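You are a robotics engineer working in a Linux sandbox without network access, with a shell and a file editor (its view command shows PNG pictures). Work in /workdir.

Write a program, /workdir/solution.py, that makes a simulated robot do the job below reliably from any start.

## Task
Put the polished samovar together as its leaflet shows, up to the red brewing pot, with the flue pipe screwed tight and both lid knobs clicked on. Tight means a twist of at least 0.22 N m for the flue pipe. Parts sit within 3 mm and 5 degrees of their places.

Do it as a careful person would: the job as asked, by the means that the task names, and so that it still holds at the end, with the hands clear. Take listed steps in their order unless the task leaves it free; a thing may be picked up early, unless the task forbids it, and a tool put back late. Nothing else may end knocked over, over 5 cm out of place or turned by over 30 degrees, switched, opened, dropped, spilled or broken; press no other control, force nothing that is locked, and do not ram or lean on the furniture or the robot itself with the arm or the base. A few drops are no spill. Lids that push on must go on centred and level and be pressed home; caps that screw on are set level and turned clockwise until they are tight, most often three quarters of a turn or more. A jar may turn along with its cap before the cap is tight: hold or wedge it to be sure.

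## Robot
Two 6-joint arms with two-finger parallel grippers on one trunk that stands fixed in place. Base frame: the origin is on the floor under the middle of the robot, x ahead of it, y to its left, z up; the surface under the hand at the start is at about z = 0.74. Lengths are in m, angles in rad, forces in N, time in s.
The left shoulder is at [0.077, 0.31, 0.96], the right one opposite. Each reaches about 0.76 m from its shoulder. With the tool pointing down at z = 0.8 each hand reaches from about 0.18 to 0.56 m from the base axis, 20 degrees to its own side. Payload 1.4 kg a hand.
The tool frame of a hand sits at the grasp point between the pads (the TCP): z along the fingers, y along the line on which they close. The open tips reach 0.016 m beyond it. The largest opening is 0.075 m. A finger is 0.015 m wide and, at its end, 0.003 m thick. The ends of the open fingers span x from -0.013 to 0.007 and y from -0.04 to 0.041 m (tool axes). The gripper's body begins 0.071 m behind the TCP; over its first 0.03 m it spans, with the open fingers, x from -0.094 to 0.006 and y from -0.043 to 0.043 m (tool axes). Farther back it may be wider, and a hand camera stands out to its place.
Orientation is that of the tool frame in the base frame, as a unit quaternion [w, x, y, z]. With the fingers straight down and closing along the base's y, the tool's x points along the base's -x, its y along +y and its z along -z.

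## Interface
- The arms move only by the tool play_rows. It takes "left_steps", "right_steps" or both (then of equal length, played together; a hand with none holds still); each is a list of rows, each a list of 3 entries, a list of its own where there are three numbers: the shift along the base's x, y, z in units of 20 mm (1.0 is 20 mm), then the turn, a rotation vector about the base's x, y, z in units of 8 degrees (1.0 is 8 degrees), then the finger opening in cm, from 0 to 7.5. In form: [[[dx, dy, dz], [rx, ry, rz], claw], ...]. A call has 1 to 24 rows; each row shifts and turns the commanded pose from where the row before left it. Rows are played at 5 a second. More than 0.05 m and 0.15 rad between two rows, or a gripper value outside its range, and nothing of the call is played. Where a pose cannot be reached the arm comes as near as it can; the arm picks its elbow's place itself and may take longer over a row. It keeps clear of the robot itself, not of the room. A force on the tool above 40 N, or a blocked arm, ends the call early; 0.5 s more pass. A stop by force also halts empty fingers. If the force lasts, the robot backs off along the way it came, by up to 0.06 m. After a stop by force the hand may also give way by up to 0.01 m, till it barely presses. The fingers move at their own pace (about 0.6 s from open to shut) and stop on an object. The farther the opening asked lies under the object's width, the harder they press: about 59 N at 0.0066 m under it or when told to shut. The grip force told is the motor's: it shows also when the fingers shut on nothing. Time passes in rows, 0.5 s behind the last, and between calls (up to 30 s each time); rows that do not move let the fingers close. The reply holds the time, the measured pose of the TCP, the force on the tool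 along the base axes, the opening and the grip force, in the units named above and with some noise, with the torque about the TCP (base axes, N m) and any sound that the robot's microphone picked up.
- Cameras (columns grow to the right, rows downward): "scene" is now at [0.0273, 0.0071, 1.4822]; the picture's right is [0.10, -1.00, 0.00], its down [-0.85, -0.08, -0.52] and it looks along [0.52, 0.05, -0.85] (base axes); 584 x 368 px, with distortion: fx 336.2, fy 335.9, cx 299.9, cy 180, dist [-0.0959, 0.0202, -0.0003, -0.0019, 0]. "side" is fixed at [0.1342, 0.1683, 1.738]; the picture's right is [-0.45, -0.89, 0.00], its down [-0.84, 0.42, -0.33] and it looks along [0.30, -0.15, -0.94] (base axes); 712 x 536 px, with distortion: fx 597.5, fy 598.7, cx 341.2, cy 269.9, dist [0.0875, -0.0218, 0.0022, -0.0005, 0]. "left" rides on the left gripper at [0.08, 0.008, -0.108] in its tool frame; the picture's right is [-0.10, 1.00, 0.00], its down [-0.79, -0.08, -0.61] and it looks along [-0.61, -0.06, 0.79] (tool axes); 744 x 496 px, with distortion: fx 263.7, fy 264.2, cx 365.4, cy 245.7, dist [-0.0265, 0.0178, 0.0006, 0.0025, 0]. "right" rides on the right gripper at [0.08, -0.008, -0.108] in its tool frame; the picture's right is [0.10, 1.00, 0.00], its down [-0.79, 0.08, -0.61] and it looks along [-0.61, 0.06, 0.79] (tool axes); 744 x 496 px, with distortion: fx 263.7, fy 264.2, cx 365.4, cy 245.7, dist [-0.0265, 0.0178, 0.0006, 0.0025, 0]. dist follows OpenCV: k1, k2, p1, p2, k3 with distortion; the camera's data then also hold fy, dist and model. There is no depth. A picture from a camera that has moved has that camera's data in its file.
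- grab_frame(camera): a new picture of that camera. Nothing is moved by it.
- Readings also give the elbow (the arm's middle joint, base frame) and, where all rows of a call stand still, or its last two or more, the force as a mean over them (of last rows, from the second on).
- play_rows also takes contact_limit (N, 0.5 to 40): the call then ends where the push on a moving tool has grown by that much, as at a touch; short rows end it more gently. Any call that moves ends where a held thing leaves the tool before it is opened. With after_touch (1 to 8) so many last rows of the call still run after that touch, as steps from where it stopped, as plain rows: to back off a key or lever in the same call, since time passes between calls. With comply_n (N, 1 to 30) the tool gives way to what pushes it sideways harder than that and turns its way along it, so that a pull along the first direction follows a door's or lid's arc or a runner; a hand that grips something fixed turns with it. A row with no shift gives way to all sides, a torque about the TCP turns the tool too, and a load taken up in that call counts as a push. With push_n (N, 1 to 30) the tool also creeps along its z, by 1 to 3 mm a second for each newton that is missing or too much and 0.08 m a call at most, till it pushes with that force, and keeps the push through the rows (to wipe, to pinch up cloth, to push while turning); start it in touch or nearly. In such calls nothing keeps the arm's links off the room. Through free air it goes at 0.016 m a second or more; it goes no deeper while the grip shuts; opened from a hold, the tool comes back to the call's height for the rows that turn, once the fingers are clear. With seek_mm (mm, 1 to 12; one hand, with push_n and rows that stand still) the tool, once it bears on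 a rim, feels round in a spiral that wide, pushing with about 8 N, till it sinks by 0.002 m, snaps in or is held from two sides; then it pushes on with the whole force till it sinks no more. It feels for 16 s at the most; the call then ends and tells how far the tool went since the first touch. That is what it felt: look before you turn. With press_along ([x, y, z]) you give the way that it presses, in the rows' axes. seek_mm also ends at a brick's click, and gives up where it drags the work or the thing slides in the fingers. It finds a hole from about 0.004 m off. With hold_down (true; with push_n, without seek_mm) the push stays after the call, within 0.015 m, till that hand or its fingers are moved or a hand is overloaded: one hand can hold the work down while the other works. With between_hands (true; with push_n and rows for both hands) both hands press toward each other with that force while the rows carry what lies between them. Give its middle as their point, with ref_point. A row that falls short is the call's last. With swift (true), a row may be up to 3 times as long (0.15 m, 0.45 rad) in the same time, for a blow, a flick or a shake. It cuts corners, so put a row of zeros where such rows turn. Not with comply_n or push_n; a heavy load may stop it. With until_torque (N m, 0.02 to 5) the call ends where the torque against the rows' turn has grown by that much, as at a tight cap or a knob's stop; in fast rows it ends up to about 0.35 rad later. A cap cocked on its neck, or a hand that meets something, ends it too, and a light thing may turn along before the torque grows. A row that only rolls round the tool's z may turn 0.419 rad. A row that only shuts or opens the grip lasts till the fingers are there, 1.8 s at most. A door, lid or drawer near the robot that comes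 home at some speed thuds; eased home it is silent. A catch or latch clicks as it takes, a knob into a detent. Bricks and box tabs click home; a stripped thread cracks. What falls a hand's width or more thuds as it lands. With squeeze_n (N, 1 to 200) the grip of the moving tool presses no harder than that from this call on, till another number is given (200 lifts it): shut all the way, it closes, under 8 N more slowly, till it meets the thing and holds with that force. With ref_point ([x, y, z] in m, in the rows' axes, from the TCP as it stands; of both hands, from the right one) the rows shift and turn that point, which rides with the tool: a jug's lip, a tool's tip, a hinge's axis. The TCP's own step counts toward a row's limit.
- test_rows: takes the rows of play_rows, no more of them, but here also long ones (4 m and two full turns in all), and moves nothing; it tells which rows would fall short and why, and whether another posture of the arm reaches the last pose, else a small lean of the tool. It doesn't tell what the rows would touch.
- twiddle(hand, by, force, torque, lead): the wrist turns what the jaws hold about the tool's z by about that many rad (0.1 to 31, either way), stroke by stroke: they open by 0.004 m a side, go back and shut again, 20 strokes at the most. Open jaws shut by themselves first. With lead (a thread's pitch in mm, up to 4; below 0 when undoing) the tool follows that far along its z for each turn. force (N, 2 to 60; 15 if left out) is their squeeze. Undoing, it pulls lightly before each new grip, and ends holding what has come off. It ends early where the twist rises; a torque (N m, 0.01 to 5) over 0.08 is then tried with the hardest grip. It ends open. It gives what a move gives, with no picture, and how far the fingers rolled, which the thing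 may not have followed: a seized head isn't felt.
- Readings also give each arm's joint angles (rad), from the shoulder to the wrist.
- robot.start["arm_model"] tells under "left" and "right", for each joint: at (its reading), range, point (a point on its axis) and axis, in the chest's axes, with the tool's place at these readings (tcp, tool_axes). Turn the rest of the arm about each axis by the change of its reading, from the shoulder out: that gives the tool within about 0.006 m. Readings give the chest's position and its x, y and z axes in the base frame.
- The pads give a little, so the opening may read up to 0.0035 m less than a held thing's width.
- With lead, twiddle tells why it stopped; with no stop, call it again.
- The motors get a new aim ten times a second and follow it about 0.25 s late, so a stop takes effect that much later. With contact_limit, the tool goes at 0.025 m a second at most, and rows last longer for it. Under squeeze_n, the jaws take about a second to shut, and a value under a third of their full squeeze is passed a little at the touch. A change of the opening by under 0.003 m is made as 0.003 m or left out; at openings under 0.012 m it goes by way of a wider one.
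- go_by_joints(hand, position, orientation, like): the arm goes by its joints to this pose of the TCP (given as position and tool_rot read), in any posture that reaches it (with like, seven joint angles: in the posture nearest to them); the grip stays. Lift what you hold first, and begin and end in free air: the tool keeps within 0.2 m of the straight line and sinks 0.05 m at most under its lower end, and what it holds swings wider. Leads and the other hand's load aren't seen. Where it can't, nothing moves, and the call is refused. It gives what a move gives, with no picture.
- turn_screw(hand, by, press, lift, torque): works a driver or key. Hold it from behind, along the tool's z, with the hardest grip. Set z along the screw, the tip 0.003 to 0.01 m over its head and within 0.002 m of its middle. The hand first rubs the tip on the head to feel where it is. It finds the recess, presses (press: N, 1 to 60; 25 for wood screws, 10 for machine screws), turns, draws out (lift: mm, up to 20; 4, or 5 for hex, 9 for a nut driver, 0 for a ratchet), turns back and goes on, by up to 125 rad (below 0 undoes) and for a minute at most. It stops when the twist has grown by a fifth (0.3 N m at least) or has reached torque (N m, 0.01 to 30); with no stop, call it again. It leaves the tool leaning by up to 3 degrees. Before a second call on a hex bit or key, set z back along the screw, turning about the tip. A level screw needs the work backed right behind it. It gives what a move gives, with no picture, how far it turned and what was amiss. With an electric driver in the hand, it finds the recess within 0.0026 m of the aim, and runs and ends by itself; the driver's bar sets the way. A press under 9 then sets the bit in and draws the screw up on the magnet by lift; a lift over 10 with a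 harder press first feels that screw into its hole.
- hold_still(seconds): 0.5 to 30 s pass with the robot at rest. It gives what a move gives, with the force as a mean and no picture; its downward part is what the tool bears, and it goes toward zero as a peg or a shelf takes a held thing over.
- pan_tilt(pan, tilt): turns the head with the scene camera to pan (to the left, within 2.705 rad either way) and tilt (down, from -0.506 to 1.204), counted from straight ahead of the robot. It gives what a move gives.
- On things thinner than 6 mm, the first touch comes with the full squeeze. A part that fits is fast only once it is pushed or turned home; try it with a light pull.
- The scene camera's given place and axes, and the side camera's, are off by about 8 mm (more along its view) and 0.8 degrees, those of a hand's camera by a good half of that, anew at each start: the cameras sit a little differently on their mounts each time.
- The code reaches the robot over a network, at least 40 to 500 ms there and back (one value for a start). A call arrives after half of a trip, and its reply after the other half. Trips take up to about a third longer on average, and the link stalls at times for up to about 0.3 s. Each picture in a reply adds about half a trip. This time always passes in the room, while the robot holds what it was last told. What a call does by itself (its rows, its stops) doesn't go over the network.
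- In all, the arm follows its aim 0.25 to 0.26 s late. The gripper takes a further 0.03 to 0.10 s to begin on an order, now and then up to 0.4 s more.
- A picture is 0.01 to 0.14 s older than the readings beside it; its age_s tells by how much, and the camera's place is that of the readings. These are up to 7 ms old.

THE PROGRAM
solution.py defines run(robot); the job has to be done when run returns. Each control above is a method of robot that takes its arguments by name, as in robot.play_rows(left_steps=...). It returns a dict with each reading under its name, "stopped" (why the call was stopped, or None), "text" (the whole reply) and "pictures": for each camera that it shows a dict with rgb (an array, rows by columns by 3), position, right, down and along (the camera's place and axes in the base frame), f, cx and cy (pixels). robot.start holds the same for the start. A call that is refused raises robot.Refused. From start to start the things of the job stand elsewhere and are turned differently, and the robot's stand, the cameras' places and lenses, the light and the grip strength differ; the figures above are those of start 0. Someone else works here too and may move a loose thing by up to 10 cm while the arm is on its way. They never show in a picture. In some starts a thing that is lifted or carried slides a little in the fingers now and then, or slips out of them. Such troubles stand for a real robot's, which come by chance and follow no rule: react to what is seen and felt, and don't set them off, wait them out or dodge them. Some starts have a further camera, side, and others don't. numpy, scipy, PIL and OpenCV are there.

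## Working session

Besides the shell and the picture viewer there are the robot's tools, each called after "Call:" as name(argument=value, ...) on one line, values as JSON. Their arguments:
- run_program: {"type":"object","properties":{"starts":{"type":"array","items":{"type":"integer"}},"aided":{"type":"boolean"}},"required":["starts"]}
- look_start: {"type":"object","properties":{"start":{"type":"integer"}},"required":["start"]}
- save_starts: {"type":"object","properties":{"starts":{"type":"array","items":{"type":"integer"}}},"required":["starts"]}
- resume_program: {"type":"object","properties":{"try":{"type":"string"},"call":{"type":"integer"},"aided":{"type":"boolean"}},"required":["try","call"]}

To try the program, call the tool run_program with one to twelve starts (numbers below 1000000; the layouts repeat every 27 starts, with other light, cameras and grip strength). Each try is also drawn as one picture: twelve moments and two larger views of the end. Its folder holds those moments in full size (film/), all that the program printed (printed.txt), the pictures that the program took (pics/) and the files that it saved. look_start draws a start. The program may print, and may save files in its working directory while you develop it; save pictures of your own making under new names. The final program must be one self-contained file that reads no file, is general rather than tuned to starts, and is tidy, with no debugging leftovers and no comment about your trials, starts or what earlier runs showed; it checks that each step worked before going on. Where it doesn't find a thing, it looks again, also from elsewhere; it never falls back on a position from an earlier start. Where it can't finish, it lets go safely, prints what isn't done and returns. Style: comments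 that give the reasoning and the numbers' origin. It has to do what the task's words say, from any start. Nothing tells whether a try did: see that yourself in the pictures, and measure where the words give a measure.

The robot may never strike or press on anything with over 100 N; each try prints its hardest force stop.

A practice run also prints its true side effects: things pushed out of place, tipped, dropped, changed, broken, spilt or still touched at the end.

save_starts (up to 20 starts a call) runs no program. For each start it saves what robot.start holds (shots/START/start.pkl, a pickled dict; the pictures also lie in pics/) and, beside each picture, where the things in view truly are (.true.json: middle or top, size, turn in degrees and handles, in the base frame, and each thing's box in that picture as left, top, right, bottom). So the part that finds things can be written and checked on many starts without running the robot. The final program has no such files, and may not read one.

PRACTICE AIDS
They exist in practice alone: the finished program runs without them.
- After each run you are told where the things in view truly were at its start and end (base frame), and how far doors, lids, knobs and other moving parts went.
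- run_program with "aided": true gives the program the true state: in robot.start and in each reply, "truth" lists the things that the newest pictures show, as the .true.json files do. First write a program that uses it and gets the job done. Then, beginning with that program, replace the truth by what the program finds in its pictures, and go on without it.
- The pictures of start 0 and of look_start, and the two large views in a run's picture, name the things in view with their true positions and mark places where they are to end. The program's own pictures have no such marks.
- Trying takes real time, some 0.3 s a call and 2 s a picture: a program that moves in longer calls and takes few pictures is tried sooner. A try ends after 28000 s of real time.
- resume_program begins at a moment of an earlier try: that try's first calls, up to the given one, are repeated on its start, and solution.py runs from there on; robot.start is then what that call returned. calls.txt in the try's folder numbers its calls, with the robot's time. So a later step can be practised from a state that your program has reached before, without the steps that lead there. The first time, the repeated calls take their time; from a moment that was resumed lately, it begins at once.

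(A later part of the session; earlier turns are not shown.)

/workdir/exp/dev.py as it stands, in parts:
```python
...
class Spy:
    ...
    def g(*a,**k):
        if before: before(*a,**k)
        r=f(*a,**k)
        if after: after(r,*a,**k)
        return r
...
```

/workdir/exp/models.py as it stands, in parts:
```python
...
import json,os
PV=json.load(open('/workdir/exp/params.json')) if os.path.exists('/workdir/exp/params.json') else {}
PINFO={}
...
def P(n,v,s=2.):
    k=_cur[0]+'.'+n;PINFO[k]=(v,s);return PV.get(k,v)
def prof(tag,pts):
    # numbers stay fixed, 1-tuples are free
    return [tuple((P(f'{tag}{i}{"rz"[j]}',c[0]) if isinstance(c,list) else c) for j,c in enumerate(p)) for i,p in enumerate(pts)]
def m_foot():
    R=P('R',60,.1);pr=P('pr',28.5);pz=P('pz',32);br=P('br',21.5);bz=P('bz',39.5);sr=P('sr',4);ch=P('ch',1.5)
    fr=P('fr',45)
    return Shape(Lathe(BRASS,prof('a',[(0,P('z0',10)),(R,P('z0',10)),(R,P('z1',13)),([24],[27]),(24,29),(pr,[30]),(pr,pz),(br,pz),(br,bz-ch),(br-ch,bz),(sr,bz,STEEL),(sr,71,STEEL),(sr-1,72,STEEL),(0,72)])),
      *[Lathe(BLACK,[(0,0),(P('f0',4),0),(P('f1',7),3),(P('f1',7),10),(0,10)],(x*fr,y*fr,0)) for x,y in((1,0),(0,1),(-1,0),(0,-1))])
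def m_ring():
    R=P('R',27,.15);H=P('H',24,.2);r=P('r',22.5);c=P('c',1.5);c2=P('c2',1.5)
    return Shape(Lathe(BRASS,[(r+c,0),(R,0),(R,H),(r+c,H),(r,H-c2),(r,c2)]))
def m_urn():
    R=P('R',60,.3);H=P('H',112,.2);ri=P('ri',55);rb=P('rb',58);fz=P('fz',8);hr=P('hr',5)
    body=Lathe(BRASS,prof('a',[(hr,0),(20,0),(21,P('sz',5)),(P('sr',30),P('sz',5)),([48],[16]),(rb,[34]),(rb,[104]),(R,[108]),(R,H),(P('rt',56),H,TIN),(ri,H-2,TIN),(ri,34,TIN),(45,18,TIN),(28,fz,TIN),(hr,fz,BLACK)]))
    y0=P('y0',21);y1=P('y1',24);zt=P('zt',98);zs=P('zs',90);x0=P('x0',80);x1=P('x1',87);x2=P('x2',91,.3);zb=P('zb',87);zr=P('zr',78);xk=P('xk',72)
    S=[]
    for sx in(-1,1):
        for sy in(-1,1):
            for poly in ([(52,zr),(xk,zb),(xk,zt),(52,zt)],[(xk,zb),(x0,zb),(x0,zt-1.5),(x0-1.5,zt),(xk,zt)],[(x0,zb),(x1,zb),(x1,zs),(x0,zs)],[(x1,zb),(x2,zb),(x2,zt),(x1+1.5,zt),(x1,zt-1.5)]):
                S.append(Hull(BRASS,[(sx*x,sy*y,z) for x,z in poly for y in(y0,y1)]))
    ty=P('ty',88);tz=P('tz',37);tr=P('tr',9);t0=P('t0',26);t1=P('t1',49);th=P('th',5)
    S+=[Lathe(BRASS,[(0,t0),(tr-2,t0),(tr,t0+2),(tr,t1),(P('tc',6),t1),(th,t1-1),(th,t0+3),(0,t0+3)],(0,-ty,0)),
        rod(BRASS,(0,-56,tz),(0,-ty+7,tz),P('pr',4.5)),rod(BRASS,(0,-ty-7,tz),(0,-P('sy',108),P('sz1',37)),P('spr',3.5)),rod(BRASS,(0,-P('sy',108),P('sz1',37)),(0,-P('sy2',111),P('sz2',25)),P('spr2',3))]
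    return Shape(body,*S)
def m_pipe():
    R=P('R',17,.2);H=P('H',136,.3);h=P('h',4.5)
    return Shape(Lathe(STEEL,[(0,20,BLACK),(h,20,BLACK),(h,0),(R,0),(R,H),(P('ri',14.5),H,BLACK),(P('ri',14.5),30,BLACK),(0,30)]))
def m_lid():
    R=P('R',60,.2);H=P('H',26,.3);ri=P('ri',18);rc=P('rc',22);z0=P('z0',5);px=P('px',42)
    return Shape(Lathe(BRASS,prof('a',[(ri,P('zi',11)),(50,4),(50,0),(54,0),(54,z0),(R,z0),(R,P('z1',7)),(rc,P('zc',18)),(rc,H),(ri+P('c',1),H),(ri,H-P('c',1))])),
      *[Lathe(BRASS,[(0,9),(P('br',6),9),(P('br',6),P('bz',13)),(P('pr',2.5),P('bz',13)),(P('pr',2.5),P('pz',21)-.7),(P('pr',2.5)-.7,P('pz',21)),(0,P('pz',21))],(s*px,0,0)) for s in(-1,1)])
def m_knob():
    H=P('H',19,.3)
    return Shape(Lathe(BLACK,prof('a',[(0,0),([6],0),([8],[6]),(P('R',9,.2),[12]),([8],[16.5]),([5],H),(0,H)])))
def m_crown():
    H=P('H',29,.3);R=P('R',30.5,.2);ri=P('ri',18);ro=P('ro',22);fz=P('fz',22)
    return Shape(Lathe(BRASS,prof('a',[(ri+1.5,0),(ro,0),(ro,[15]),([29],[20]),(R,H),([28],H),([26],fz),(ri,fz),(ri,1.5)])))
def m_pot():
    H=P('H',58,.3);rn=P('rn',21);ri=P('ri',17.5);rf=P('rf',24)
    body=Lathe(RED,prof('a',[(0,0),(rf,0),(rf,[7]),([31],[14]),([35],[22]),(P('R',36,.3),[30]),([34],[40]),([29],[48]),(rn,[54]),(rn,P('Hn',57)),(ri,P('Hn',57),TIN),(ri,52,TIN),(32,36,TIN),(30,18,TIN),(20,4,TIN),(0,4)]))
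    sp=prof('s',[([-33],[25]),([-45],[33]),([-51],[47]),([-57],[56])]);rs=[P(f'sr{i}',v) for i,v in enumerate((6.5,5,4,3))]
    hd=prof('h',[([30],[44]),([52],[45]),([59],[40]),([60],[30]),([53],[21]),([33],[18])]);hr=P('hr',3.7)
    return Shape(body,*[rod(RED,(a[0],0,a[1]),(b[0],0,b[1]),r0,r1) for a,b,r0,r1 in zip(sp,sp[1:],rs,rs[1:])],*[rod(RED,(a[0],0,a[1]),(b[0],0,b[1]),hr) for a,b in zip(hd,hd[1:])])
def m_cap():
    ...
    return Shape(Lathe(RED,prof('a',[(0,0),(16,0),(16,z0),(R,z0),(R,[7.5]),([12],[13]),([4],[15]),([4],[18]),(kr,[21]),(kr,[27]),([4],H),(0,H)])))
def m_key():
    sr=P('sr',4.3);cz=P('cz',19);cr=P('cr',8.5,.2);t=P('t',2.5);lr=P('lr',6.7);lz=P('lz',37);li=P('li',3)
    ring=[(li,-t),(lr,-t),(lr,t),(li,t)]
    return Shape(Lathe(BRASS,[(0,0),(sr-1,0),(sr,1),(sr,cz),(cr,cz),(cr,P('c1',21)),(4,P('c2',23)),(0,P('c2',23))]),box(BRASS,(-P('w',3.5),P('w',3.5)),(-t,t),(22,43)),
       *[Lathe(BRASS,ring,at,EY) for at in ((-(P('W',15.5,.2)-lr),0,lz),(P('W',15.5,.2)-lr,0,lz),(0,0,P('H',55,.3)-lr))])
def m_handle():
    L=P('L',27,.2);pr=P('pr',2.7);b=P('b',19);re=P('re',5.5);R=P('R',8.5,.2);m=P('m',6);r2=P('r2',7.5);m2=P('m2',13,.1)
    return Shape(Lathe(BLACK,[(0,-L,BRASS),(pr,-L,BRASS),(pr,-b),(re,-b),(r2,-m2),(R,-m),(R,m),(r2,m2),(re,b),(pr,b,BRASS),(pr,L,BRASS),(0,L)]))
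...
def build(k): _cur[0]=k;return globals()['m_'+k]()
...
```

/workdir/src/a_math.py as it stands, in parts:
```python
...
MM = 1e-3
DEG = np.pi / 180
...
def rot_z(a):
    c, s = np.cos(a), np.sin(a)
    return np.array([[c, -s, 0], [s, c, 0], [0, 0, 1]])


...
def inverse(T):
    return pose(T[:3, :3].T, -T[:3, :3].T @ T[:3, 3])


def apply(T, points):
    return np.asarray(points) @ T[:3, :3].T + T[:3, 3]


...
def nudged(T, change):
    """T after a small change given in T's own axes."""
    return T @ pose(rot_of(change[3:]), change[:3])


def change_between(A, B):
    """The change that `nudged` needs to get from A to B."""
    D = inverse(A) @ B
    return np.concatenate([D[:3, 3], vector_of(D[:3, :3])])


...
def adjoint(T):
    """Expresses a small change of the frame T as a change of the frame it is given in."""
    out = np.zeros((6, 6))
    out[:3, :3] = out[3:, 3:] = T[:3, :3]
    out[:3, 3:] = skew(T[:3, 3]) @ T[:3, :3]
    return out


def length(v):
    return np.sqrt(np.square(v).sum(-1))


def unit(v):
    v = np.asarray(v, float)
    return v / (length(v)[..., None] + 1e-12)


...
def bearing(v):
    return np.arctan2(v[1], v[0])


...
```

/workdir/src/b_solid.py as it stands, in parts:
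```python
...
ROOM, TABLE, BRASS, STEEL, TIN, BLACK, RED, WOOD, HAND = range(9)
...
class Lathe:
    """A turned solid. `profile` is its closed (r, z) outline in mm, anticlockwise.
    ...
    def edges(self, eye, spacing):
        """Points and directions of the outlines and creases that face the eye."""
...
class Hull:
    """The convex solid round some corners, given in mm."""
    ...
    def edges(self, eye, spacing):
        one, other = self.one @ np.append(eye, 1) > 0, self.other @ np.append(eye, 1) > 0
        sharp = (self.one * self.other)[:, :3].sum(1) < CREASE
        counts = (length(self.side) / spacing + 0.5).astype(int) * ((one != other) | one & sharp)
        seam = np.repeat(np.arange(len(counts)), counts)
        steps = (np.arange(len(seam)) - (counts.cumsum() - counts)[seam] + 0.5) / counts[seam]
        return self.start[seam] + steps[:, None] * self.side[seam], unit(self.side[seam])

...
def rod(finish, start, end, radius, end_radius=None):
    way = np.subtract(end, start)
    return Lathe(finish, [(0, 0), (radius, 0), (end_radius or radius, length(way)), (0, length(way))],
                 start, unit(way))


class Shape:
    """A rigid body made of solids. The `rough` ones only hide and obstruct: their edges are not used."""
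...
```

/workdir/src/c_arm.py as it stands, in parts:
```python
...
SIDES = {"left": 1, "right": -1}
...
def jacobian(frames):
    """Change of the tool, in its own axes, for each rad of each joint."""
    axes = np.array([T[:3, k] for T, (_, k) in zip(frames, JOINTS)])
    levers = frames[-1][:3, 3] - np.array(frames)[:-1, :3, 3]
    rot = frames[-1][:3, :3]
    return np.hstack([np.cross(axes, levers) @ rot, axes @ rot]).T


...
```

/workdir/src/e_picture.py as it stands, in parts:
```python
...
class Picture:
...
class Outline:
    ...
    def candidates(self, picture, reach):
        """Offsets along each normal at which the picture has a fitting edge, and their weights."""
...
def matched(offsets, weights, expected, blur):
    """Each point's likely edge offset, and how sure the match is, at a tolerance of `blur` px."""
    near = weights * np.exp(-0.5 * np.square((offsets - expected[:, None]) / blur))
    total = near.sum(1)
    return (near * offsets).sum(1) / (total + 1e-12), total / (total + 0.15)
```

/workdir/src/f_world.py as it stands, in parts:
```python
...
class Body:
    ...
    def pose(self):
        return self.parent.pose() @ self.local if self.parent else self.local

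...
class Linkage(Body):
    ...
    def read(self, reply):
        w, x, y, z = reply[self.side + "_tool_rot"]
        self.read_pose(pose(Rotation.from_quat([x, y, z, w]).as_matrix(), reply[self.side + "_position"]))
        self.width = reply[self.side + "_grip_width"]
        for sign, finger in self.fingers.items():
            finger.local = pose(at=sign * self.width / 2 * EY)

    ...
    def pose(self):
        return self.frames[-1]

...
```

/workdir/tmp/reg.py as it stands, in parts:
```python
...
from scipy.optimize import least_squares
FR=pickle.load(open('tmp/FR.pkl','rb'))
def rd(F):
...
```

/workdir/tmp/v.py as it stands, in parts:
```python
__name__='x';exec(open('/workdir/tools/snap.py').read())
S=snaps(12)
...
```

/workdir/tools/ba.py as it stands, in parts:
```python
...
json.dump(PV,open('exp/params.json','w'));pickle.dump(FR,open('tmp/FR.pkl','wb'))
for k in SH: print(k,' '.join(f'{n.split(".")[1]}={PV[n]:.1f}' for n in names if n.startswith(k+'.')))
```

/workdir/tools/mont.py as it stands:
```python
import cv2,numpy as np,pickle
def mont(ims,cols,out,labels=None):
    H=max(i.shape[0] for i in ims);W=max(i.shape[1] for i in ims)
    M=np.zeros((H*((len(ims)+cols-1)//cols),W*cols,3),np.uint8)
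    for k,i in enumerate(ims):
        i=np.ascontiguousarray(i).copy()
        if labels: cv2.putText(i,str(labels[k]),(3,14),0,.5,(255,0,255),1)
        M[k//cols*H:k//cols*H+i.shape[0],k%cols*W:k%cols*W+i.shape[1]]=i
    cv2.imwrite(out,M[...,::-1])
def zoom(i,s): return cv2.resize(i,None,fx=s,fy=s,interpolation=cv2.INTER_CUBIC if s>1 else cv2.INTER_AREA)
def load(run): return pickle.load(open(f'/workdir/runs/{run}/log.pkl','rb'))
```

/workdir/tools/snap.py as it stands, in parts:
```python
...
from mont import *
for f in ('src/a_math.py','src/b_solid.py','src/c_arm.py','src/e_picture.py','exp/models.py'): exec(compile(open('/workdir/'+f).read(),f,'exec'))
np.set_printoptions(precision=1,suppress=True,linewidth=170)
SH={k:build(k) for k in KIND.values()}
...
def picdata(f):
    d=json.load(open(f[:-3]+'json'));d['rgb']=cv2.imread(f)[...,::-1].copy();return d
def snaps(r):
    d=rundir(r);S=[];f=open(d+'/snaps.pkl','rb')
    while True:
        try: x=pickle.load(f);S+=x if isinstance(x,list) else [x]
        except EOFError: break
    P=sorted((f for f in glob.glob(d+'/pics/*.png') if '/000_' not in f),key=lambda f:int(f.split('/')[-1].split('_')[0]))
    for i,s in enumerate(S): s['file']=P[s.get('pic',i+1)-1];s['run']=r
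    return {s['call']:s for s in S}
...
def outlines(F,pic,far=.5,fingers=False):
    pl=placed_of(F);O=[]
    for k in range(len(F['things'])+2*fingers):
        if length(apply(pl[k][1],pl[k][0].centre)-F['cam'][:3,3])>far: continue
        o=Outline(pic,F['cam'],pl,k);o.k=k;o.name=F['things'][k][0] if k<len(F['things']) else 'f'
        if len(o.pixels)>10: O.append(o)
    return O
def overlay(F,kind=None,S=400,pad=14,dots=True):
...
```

View /workdir/tmp/a.png

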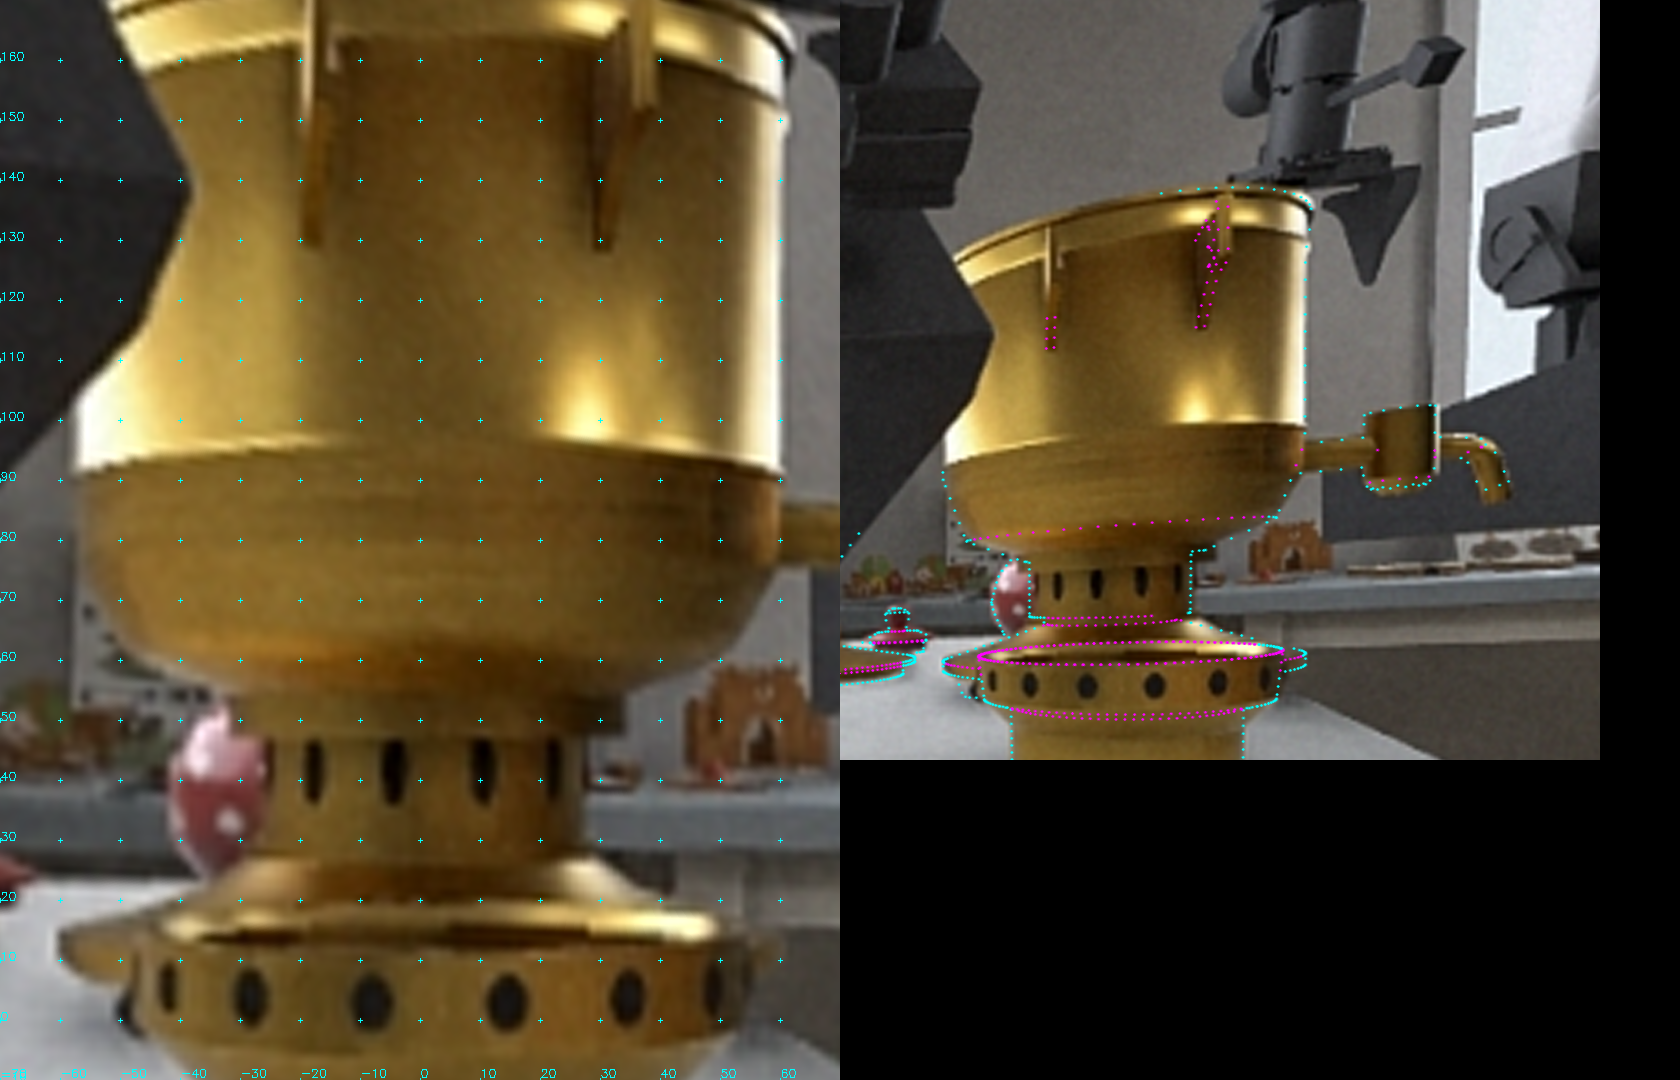

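```bash
cd /workdir && cp exp/models.py tmp/models_old.py && cp exp/params.json tmp/params_old.json && python - <<'E'
import re,json
s=open('exp/models.py').read()
a=s.index('def m_foot');b=s.index('def m_key')
s=s[:a]+'''def m_foot():
    pr=P('pr',29);br=P('br',21.3);bz=P('bz',40);sr=P('sr',4.7,.1);ch=P('ch',1);fr=P('fr',46.3)
    return Shape(Lathe(BRASS,prof('a',[(0,9),(56,9),(60,[11]),(60,[14.5]),([42],[19.5]),([27],[27]),(pr,P('pz',28.5)),(pr,30),(br,30),(br,bz-2),(br-ch,bz),(sr,bz,STEEL),(sr,71,STEEL),(sr-1,72,STEEL),(0,72)])),
      *[Lathe(BLACK,[(0,0),(P('f0',6),0),(P('f1',8),3),(P('f1',8),10),(0,10)],(x*fr,y*fr,0)) for x,y in((1,0),(0,1),(-1,0),(0,-1))])
def m_ring():
    r=P('r',23);c=P('c',.8);co=P('co',.3)
    return Shape(Lathe(BRASS,[(r+c,0),(27-co,0),(27,2),(27,22),(27-co,24),(r+c,24),(r,22),(r,2)]))
def m_urn():
    ri=P('ri',55);rb=P('rb',58.3);hr=P('hr',6);sr=P('sr',33);rr=P('rr',59)
    body=Lathe(BRASS,prof('a',[(hr,7),(28.5,7),(29.5,0),(sr,0),(sr,[8]),([47],[14]),([54],[23]),(rb,[42]),(rb,[101]),(rr,[103]),(rr,109),(60,110),(60,112),(P('rt',56.3),112,TIN),(ri,109,TIN),(ri,42,TIN),(51,25,TIN),(44,16,TIN),(30,11,TIN),(hr,11,BLACK)]))
    y0=P('y0',19.8);y1=P('y1',22.2);zt=P('zt',97.8);zs=P('zs',87.3);x0=P('x0',77.3);x1=P('x1',84.3);x2=91;zb=P('zb',81.5);zr=P('zr',72);xk=x0
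    S=[]
    for sx in(-1,1):
        for sy in(-1,1):
            for poly in ([(53.5,zr),(xk,zb),(xk,zt),(53.5,zt)],[(x0,zb),(x1,zb),(x1,zs),(x0,zs)],[(x1,zb),(x2,zb),(x2,zt),(x1,zt)]):
                S.append(Hull(BRASS,[(sx*x,sy*y,z) for x,z in poly for y in(y0,y1)]))
    ty=P('ty',86.3);tz=P('tz',34.3);tr=P('tr',9.1);t0=P('t0',21);t1=P('t1',46.8);th=P('th',5.7);spr=P('spr',3.4)
    sp=prof('s',[(93,tz),([103],tz),([108.5],[30]),([111],[19])])
    S+=[Lathe(BRASS,[(0,t0),(tr-2,t0),(tr,t0+2),(tr,t1),(P('tc',6.3),t1),(th,t1-1.5),(th,t0+3),(0,t0+3)],(0,-ty,0)),
        rod(BRASS,(0,-55,tz),(0,-ty+7,tz),P('pr',4.9))]+[rod(BRASS,(0,-a[0],a[1]),(0,-b[0],b[1]),spr) for a,b in zip(sp,sp[1:])]
    return Shape(body,*S)
def m_pipe():
    h=P('h',5)
    return Shape(Lathe(STEEL,[(0,20,BLACK),(h,20,BLACK),(h,0),(17,0),(17,134),(P('rt',16.2),136),(P('ri',14.2),136,BLACK),(P('ri',14.2),30,BLACK),(0,30)]))
def m_lid():
    ri=P('ri',19);rc=P('rc',22);px=P('px',43.8);rl=P('rl',53.5);br=P('br',6);pr=P('pr',2.4);pz=P('pz',21.5)
    return Shape(Lathe(BRASS,prof('a',[(ri,[9]),(50,4),(50,0),(rl,0),(rl,6),(60,6),(60,[8]),([40],[11.5]),(rc,[17]),(rc,26),(ri,26)])),
      *[Lathe(BRASS,[(0,9),(br,9),(br,13),(pr,13),(pr,pz-1),(pr-.7,pz),(0,pz)],(s*px,0,0)) for s in(-1,1)])
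def m_knob():
    return Shape(Lathe(BLACK,prof('a',[(0,0),([6.3],0),([8.5],7),([8.9],13),([7.9],16.5),(4.5,[18.3]),(0,19)])))
def m_crown():
    ro=P('ro',22.8);ri=P('ri',16)
    return Shape(Lathe(BRASS,prof('a',[(18.5,0),(ro,0),(ro,[16]),([29],[19]),([30.4],29),([28.5],29),([27],22),(ri,22),(ri,P('zi',17)),(18.5,P('zi',17))])))
def m_pot():
    rn=P('rn',21.5);ri=P('ri',18.5);rf=P('rf',25)
    body=Lathe(RED,prof('a',[(0,0),(rf,0),(rf,[8]),([31],15),([34.5],23),([35.2],31),([33.5],40),([29],48),(rn,[55]),(rn,58),(ri,58,TIN),(ri,52,TIN),(32,36,TIN),(30,18,TIN),(20,4,TIN),(0,4)]))
    sp=prof('s',[(-33,[23]),([-45.5],[31]),([-50.5],[46]),([-57.8],[53])]);rs=[P(f'sr{i}',v) for i,v in enumerate((6.5,5.3,4,3.3))]
    hd=prof('h',[(29,[46]),([45],[48.5]),([54],[45]),([57.5],[36]),([54],[27]),([46],[22]),(32,[20])]);hr=P('hr',3.6)
    return Shape(body,*[rod(RED,(a[0],0,a[1]),(b[0],0,b[1]),r0,r1) for a,b,r0,r1 in zip(sp,sp[1:],rs,rs[1:])],*[rod(RED,(a[0],0,a[1]),(b[0],0,b[1]),hr) for a,b in zip(hd,hd[1:])])
def m_cap():
    rp=P('rp',17)
    return Shape(Lathe(RED,prof('a',[(0,0),(rp,0),(rp,7),(23,7),(23,[9]),(13,[13.4]),([5],[15.5]),([5],18),([7.5],22),([7.3],26),([4],28.5),(0,29)])))
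'''+s[b:]
s=s.replace("P('H',55,.3)","55").replace("P('W',15.5,.2)","15.6").replace("L=P('L',27,.2)","L=27")
open('exp/models.py','w').write(s)
p=json.load(open('exp/params.json'));json.dump({k:v for k,v in p.items() if k.split('.')[0] in('key','handle','holder')},open('exp/params.json','w'))
E
cat > tools/ba2.py <<'E'
"""ba2.py BLURS [init RUNS]: refines exp/params.json"""
__name__='x';exec(open('/workdir/tools/snap.py').read())
CEN={'urn':[0,-27,56],'pot':[0,0,29],'foot':[0,0,36],'ring':[0,0,12],'pipe':[0,0,68],'lid':[0,0,13],'knob':[0,0,9.5],'crown':[0,0,14.5],'cap':[0,0,14.5],'key':[0,0,27.5],'handle':[0,0,0],'holder':[0,0,13]}
ZS={'ring':770,'urn':787,'pipe':798,'lid':893,'knob':906,'crown':919,'pot':941,'cap':992,'key':814}
if len(sys.argv)>2:
    FR=[];inst={}
    for r in eval(sys.argv[2]):
        epoch={}
        for F in snaps(r).values():
            F['inst']=[]
            for j,(k,T,q,par) in enumerate(F['things']):
                if par=='arm':
                    epoch[j]=epoch.get(j,0)+1
                    if T[2,3]>.78 and k=='pipe':
                        for m in(0,1,2): epoch[m]=epoch.get(m,0)+1
                key=(r,j,epoch.get(j,0),par=='arm')
                if key not in inst:
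                    sig=np.r_[[1.5e-3]*3,[1.5*DEG]*3]
                    if par!='arm' and T[2,2]>.99:
                        T=pose(rot_z(bearing(T[:,0])),[T[0,3],T[1,3],.74 if T[2,3]<.75 else ZS[k]*MM]);sig[2:5]=1e-5 if T[2,3]<.75 else 2e-4,1e-4,1e-4
                    inst[key]=[len(inst),T,T,k,sig]
                F['inst'].append(inst[key])
            del F['truth'];FR.append(F)
    for G in pickle.load(open('tmp/FR.pkl','rb'))[::2]:
        s=SIDES[G['h']];rr=np.array([-.0985*s,.9951,0]);a=unit([-.6087,-.0603*s,.7911]);rr=unit(rr-a*(rr@a))
        f=f"/workdir/tmp/old/{G['run'][:3]}_{G['i']}.png";os.makedirs('/workdir/tmp/old',exist_ok=True);cv2.imwrite(f,G['data']['rgb'][...,::-1]);json.dump({k:np.asarray(v).tolist() for k,v in G['data'].items() if k!='rgb'},open(f[:-3]+'json','w'))
        FR.append(dict(run=int(G['run'][:3]),call=G['i'],file=f,cam=G['cam'],tool=G['cam']@inverse(pose(np.column_stack([rr,np.cross(a,rr),a]),[.08,.008*s,-.108])),width=.07,things=[(k,T,0,None) for k,T in G['ob']],
           inst=[inst.setdefault((k,T0.round(4).tobytes()),[len(inst),T0,T,k,np.r_[1e-3,1e-3,3e-4 if k in('handle','pipe') else 1e-5,1e-4,1e-4,.5*DEG]]) for (k,T0),(_,T) in zip(G['ob0'],G['ob'])]))
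else: FR,inst=pickle.load(open('tmp/FR2.pkl','rb'))
names=list(PINFO);ix={n:i for i,n in enumerate(names)};n0=len(names);N=n0+6*len(inst);print(len(FR),N)
for blur in eval(sys.argv[1]):
    frozen=blur<0;blur=abs(blur)
    SH.update({k:build(k) for k in SH});pert={}
    for n in names:
        v=PV.get(n,PINFO[n][0]);PV[n]=v+1e-3;pert.setdefault(n.split('.')[0],[]).append((ix[n],build(n.split('.')[0])));PV[n]=v
    H=np.zeros((N,N));g=np.zeros(N);back=[];stat={}
    for n in names: w=(1e6 if frozen else 30)/PINFO[n][1]**2;H[ix[n],ix[n]]+=w;g[ix[n]]+=(PINFO[n][0]-PV[n])*w*(not frozen)
    for i,T0,T,k,sig in inst.values():
        A=np.kron(np.eye(2),T[:3,:3]);W=A.T@np.diag(1/sig**2)@A;sl=slice(n0+6*i,n0+6*i+6);H[sl,sl]+=W;g[sl]+=W@change_between(T,T0)
    for F in FR:
        pic=Picture(picdata(F['file']));cam=F['cam'];Hcc=np.diag([1e5]*3+[4000.]*3);gc=np.zeros(6);Hc=np.zeros((6,N))
        for o in outlines(F,pic,.45):
            k,T=F['things'][o.k][:2];sa=inverse(cam)@T;pixel=length(apply(sa,SH[k].centre))/pic.focal[0];eye=inverse(sa)[:3,3];Js=[]
            for j,sh in pert[k]:
                if frozen: Js.append(np.zeros(len(o.local)));continue
                p,_=sh.edges(eye,o.spacing*pixel);d,nn=cKDTree(p).query(o.local);Js.append(((p[nn]-o.local)*o.jacobian[:,:3]).sum(1)/1e-3*(d<5e-5))
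            i=F['inst'][o.k][0];cols=[j for j,_ in pert[k]]+list(range(n0+6*i,n0+6*i+6));J=np.hstack([np.array(Js).T,o.jacobian]);Jc=-o.jacobian@adjoint(inverse(sa))
            y,q=matched(*o.candidates(pic,2.5*blur+1),np.zeros(len(J)),blur);w=q*np.where(o.signed,1,.6)
            H[np.ix_(cols,cols)]+=J.T@(J*w[:,None]);g[cols]+=J.T@(w*y);Hcc+=Jc.T@(Jc*w[:,None]);gc+=Jc.T@(w*y);Hc[:,cols]+=Jc.T@(J*w[:,None])
            stat.setdefault(k,[]).append((q.mean(),np.sqrt((w*y*y).sum()/(w.sum()+1e-9)),(w*y*o.outward).sum()/(w@abs(o.outward)+1)))
        K=np.linalg.inv(Hcc);u=np.flatnonzero(Hc.any(0));Hc=Hc[:,u];H[np.ix_(u,u)]-=Hc.T@K@Hc;g[u]-=Hc.T@K@gc;back.append((K,gc,Hc,u))
    d=np.linalg.solve(H,g)
    for n in names: PV[n]+=float(np.clip(d[ix[n]],-.7,.7))
    for v in inst.values(): v[2]=nudged(v[2],d[n0+6*v[0]:][:6])
    for F,(K,gc,Hc,u) in zip(FR,back):
        m=inverse(F['cam'])@F['tool'];F['cam']=nudged(F['cam'],K@(gc-Hc@d[u]));F['tool']=F['cam']@m;F['things']=[(v[3],v[2],0,None) for v in F['inst']]
    print(blur,{k:np.mean(v,0).round(2).tolist() for k,v in stat.items()},flush=True)
    json.dump({n:PV[n] for n in names},open('exp/params.json','w'));pickle.dump((FR,inst),open('tmp/FR2.pkl','wb'))
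for k in SH: print(k,' '.join(f'{n.split(".")[1]}={PV[n]:.1f}' for n in names if n.startswith(k+'.')))
E
time python tools/ba2.py "[-1.2,-.8,1,.8,.7,.6,.6]" "[12]"
```

```text
200 3303
1.2 {'ring': [0.72, 0.66, 0.12], 'urn': [0.66, 0.78, 0.1], 'lid': [0.73, 0.62, -0.07], 'pot': [0.62, 0.8, -0.14], 'cap': [0.66, 0.69, -0.23], 'foot': [0.75, 0.59, 0.02], 'knob': [0.73, 0.64, 0.01], 'crown': [0.67, 0.95, -0.43], 'pipe': [0.71, 0.59, -0.18], 'key': [0.7, 0.64, -0.01], 'holder': [0.74, 0.51, -0.11], 'handle': [0.68, 0.63, -0.02]}
0.8 {'ring': [0.68, 0.53, 0.14], 'urn': [0.56, 0.69, 0.02], 'lid': [0.66, 0.55, 0.05], 'pot': [0.49, 0.73, -0.02], 'cap': [0.62, 0.56, -0.13], 'foot': [0.71, 0.52, 0.02], 'knob': [0.7, 0.51, 0.05], 'crown': [0.57, 0.73, -0.16], 'pipe': [0.65, 0.56, -0.11], 'key': [0.53, 0.66, -0.05], 'holder': [0.67, 0.53, -0.08], 'handle': [0.49, 0.72, -0.06]}
1 {'ring': [0.71, 0.55, 0.12], 'urn': [0.63, 0.7, 0.03], 'lid': [0.7, 0.54, 0.01], 'pot': [0.57, 0.75, -0.04], 'cap': [0.65, 0.57, -0.14], 'foot': [0.75, 0.47, 0.04], 'knob': [0.75, 0.45, 0.07], 'crown': [0.65, 0.75, -0.24], 'pipe': [0.7, 0.53, -0.12], 'key': [0.6, 0.73, -0.04], 'holder': [0.72, 0.48, -0.09], 'handle': [0.56, 0.73, -0.09]}
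0.8 {'ring': [0.7, 0.46, 0.0], 'urn': [0.62, 0.58, 0.05], 'lid': [0.69, 0.42, -0.01], 'pot': [0.56, 0.59, -0.01], 'cap': [0.64, 0.43, -0.03], 'foot': [0.73, 0.43, 0.04], 'knob': [0.72, 0.39, -0.01], 'crown': [0.64, 0.61, -0.08], 'pipe': [0.69, 0.44, -0.07], 'key': [0.57, 0.61, -0.0], 'holder': [0.7, 0.42, -0.07], 'handle': [0.56, 0.62, -0.08]}
0.7 {'ring': [0.67, 0.44, -0.0], 'urn': [0.6, 0.51, 0.06], 'lid': [0.68, 0.38, -0.01], 'pot': [0.56, 0.51, -0.01], 'cap': [0.63, 0.4, -0.02], 'foot': [0.72, 0.4, 0.03], 'knob': [0.71, 0.37, -0.02], 'crown': [0.64, 0.53, -0.02], 'pipe': [0.68, 0.4, -0.04], 'key': [0.55, 0.56, 0.01], 'holder': [0.69, 0.39, -0.08], 'handle': [0.57, 0.55, -0.06]}
0.6 {'ring': [0.65, 0.41, 0.0], 'urn': [0.58, 0.45, 0.06], 'lid': [0.67, 0.34, -0.01], 'pot': [0.54, 0.46, -0.02], 'cap': [0.62, 0.38, -0.02], 'foot': [0.7, 0.37, 0.03], 'knob': [0.69, 0.35, -0.03], 'crown': [0.62, 0.46, 0.02], 'pipe': [0.66, 0.37, -0.03], 'key': [0.52, 0.52, 0.02], 'holder': [0.67, 0.36, -0.08], 'handle': [0.57, 0.5, -0.07]}
0.6 {'ring': [0.64, 0.4, 0.0], 'urn': [0.59, 0.45, 0.05], 'lid': [0.67, 0.34, -0.01], 'pot': [0.54, 0.45, -0.02], 'cap': [0.62, 0.38, -0.02], 'foot': [0.7, 0.36, 0.02], 'knob': [0.69, 0.34, -0.03], 'crown': [0.63, 0.42, 0.0], 'pipe': [0.66, 0.36, -0.03], 'key': [0.52, 0.51, 0.02], 'holder': [0.67, 0.35, -0.08], 'handle': [0.6, 0.46, -0.05]}
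foot pr=29.0 br=22.0 bz=40.1 sr=4.7 ch=1.9 fr=46.2 pz=28.5 a2z=10.9 a3z=14.8 a4r=42.2 a4z=19.9 a5r=28.3 a5z=26.7 f0=5.8 f1=8.4
ring r=22.8 c=0.6 co=0.0
urn ri=56.2 rb=58.5 hr=6.1 sr=33.0 rr=59.2 rt=56.4 a4z=7.6 a5r=48.4 a5z=12.9 a6r=54.7 a6z=21.6 a7z=39.7 a8z=100.9 a9z=100.9 y0=19.7 y1=22.3 zt=97.8 zs=86.9 x0=77.4 x1=84.7 zb=81.5 zr=71.8 ty=86.0 tz=33.5 tr=9.4 t0=21.8 t1=46.2 th=5.8 spr=3.6 s1r=102.5 s2r=108.4 s2z=28.6 s3r=111.2 s3z=17.3 tc=6.3 pr=5.1
pipe h=5.0 rt=16.0 ri=14.4
lid ri=18.4 rc=22.0 px=44.0 rl=51.9 br=6.9 pr=2.7 pz=21.5 a0z=9.3 a6z=8.3 a7r=40.0 a7z=11.6 a8z=16.0
knob a1r=6.4 a2r=8.6 a3r=8.9 a4r=8.2 a5z=18.8
crown ro=22.9 ri=17.7 zi=15.7 a2z=16.5 a3r=29.4 a3z=19.2 a4r=30.0 a5r=28.3 a6r=27.0
pot rn=22.0 ri=19.0 rf=25.0 a2z=8.2 a3r=30.9 a4r=33.9 a5r=35.2 a6r=33.3 a7r=29.7 a8z=54.9 s0z=23.6 s1r=-45.3 s1z=30.6 s2r=-50.4 s2z=46.1 s3r=-57.8 s3z=53.6 sr0=7.4 sr1=5.4 sr2=4.1 sr3=3.4 h0z=45.5 h1r=44.8 h1z=49.5 h2r=53.9 h2z=45.3 h3r=56.3 h3z=35.3 h4r=53.0 h4z=27.7 h5r=45.8 h5z=24.0 h6z=20.6 hr=3.6
cap rp=16.1 a4z=8.4 a5z=13.0 a6r=4.8 a6z=14.7 a7r=6.3 a8r=7.3 a9r=7.5 a10r=4.4
key sr=4.8 cz=19.0 cr=8.5 t=2.4 lr=7.2 lz=36.9 li=2.3 c1=20.7 c2=23.2 w=4.1
handle pr=2.8 b=18.2 re=5.7 R=8.5 m=7.1 r2=7.9 m2=13.0
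holder t=4.5 b0=87.6 b1=48.2 by=19.8 y0=19.7 y1=23.4 w=11.9 g=3.7 h=23.6 s=13.6
real	4m25.136s
user	4m21.970s
sys	0m2.409s
```

```bash
cd /workdir && cat > tmp/f3.py <<'E'
__name__='x';exec(open('/workdir/tools/snap.py').read())
FR,_=pickle.load(open('tmp/FR2.pkl','rb'));S={F['call']:F for F in FR if F['run']==12};sel=eval(sys.argv[1])
mont([overlay(S[c],k,400,8) for c,k in sel],4,'tmp/a.png',sel)
E
python tmp/f3.py "[(681,'urn'),(703,'lid'),(703,'knob'),(748,'crown'),(10,'crown'),(756,'pot'),(774,'pot'),(816,'cap'),(463,'handle'),(510,'handle'),(516,'key'),(703,'key')]"
```

```text
(no output)
```

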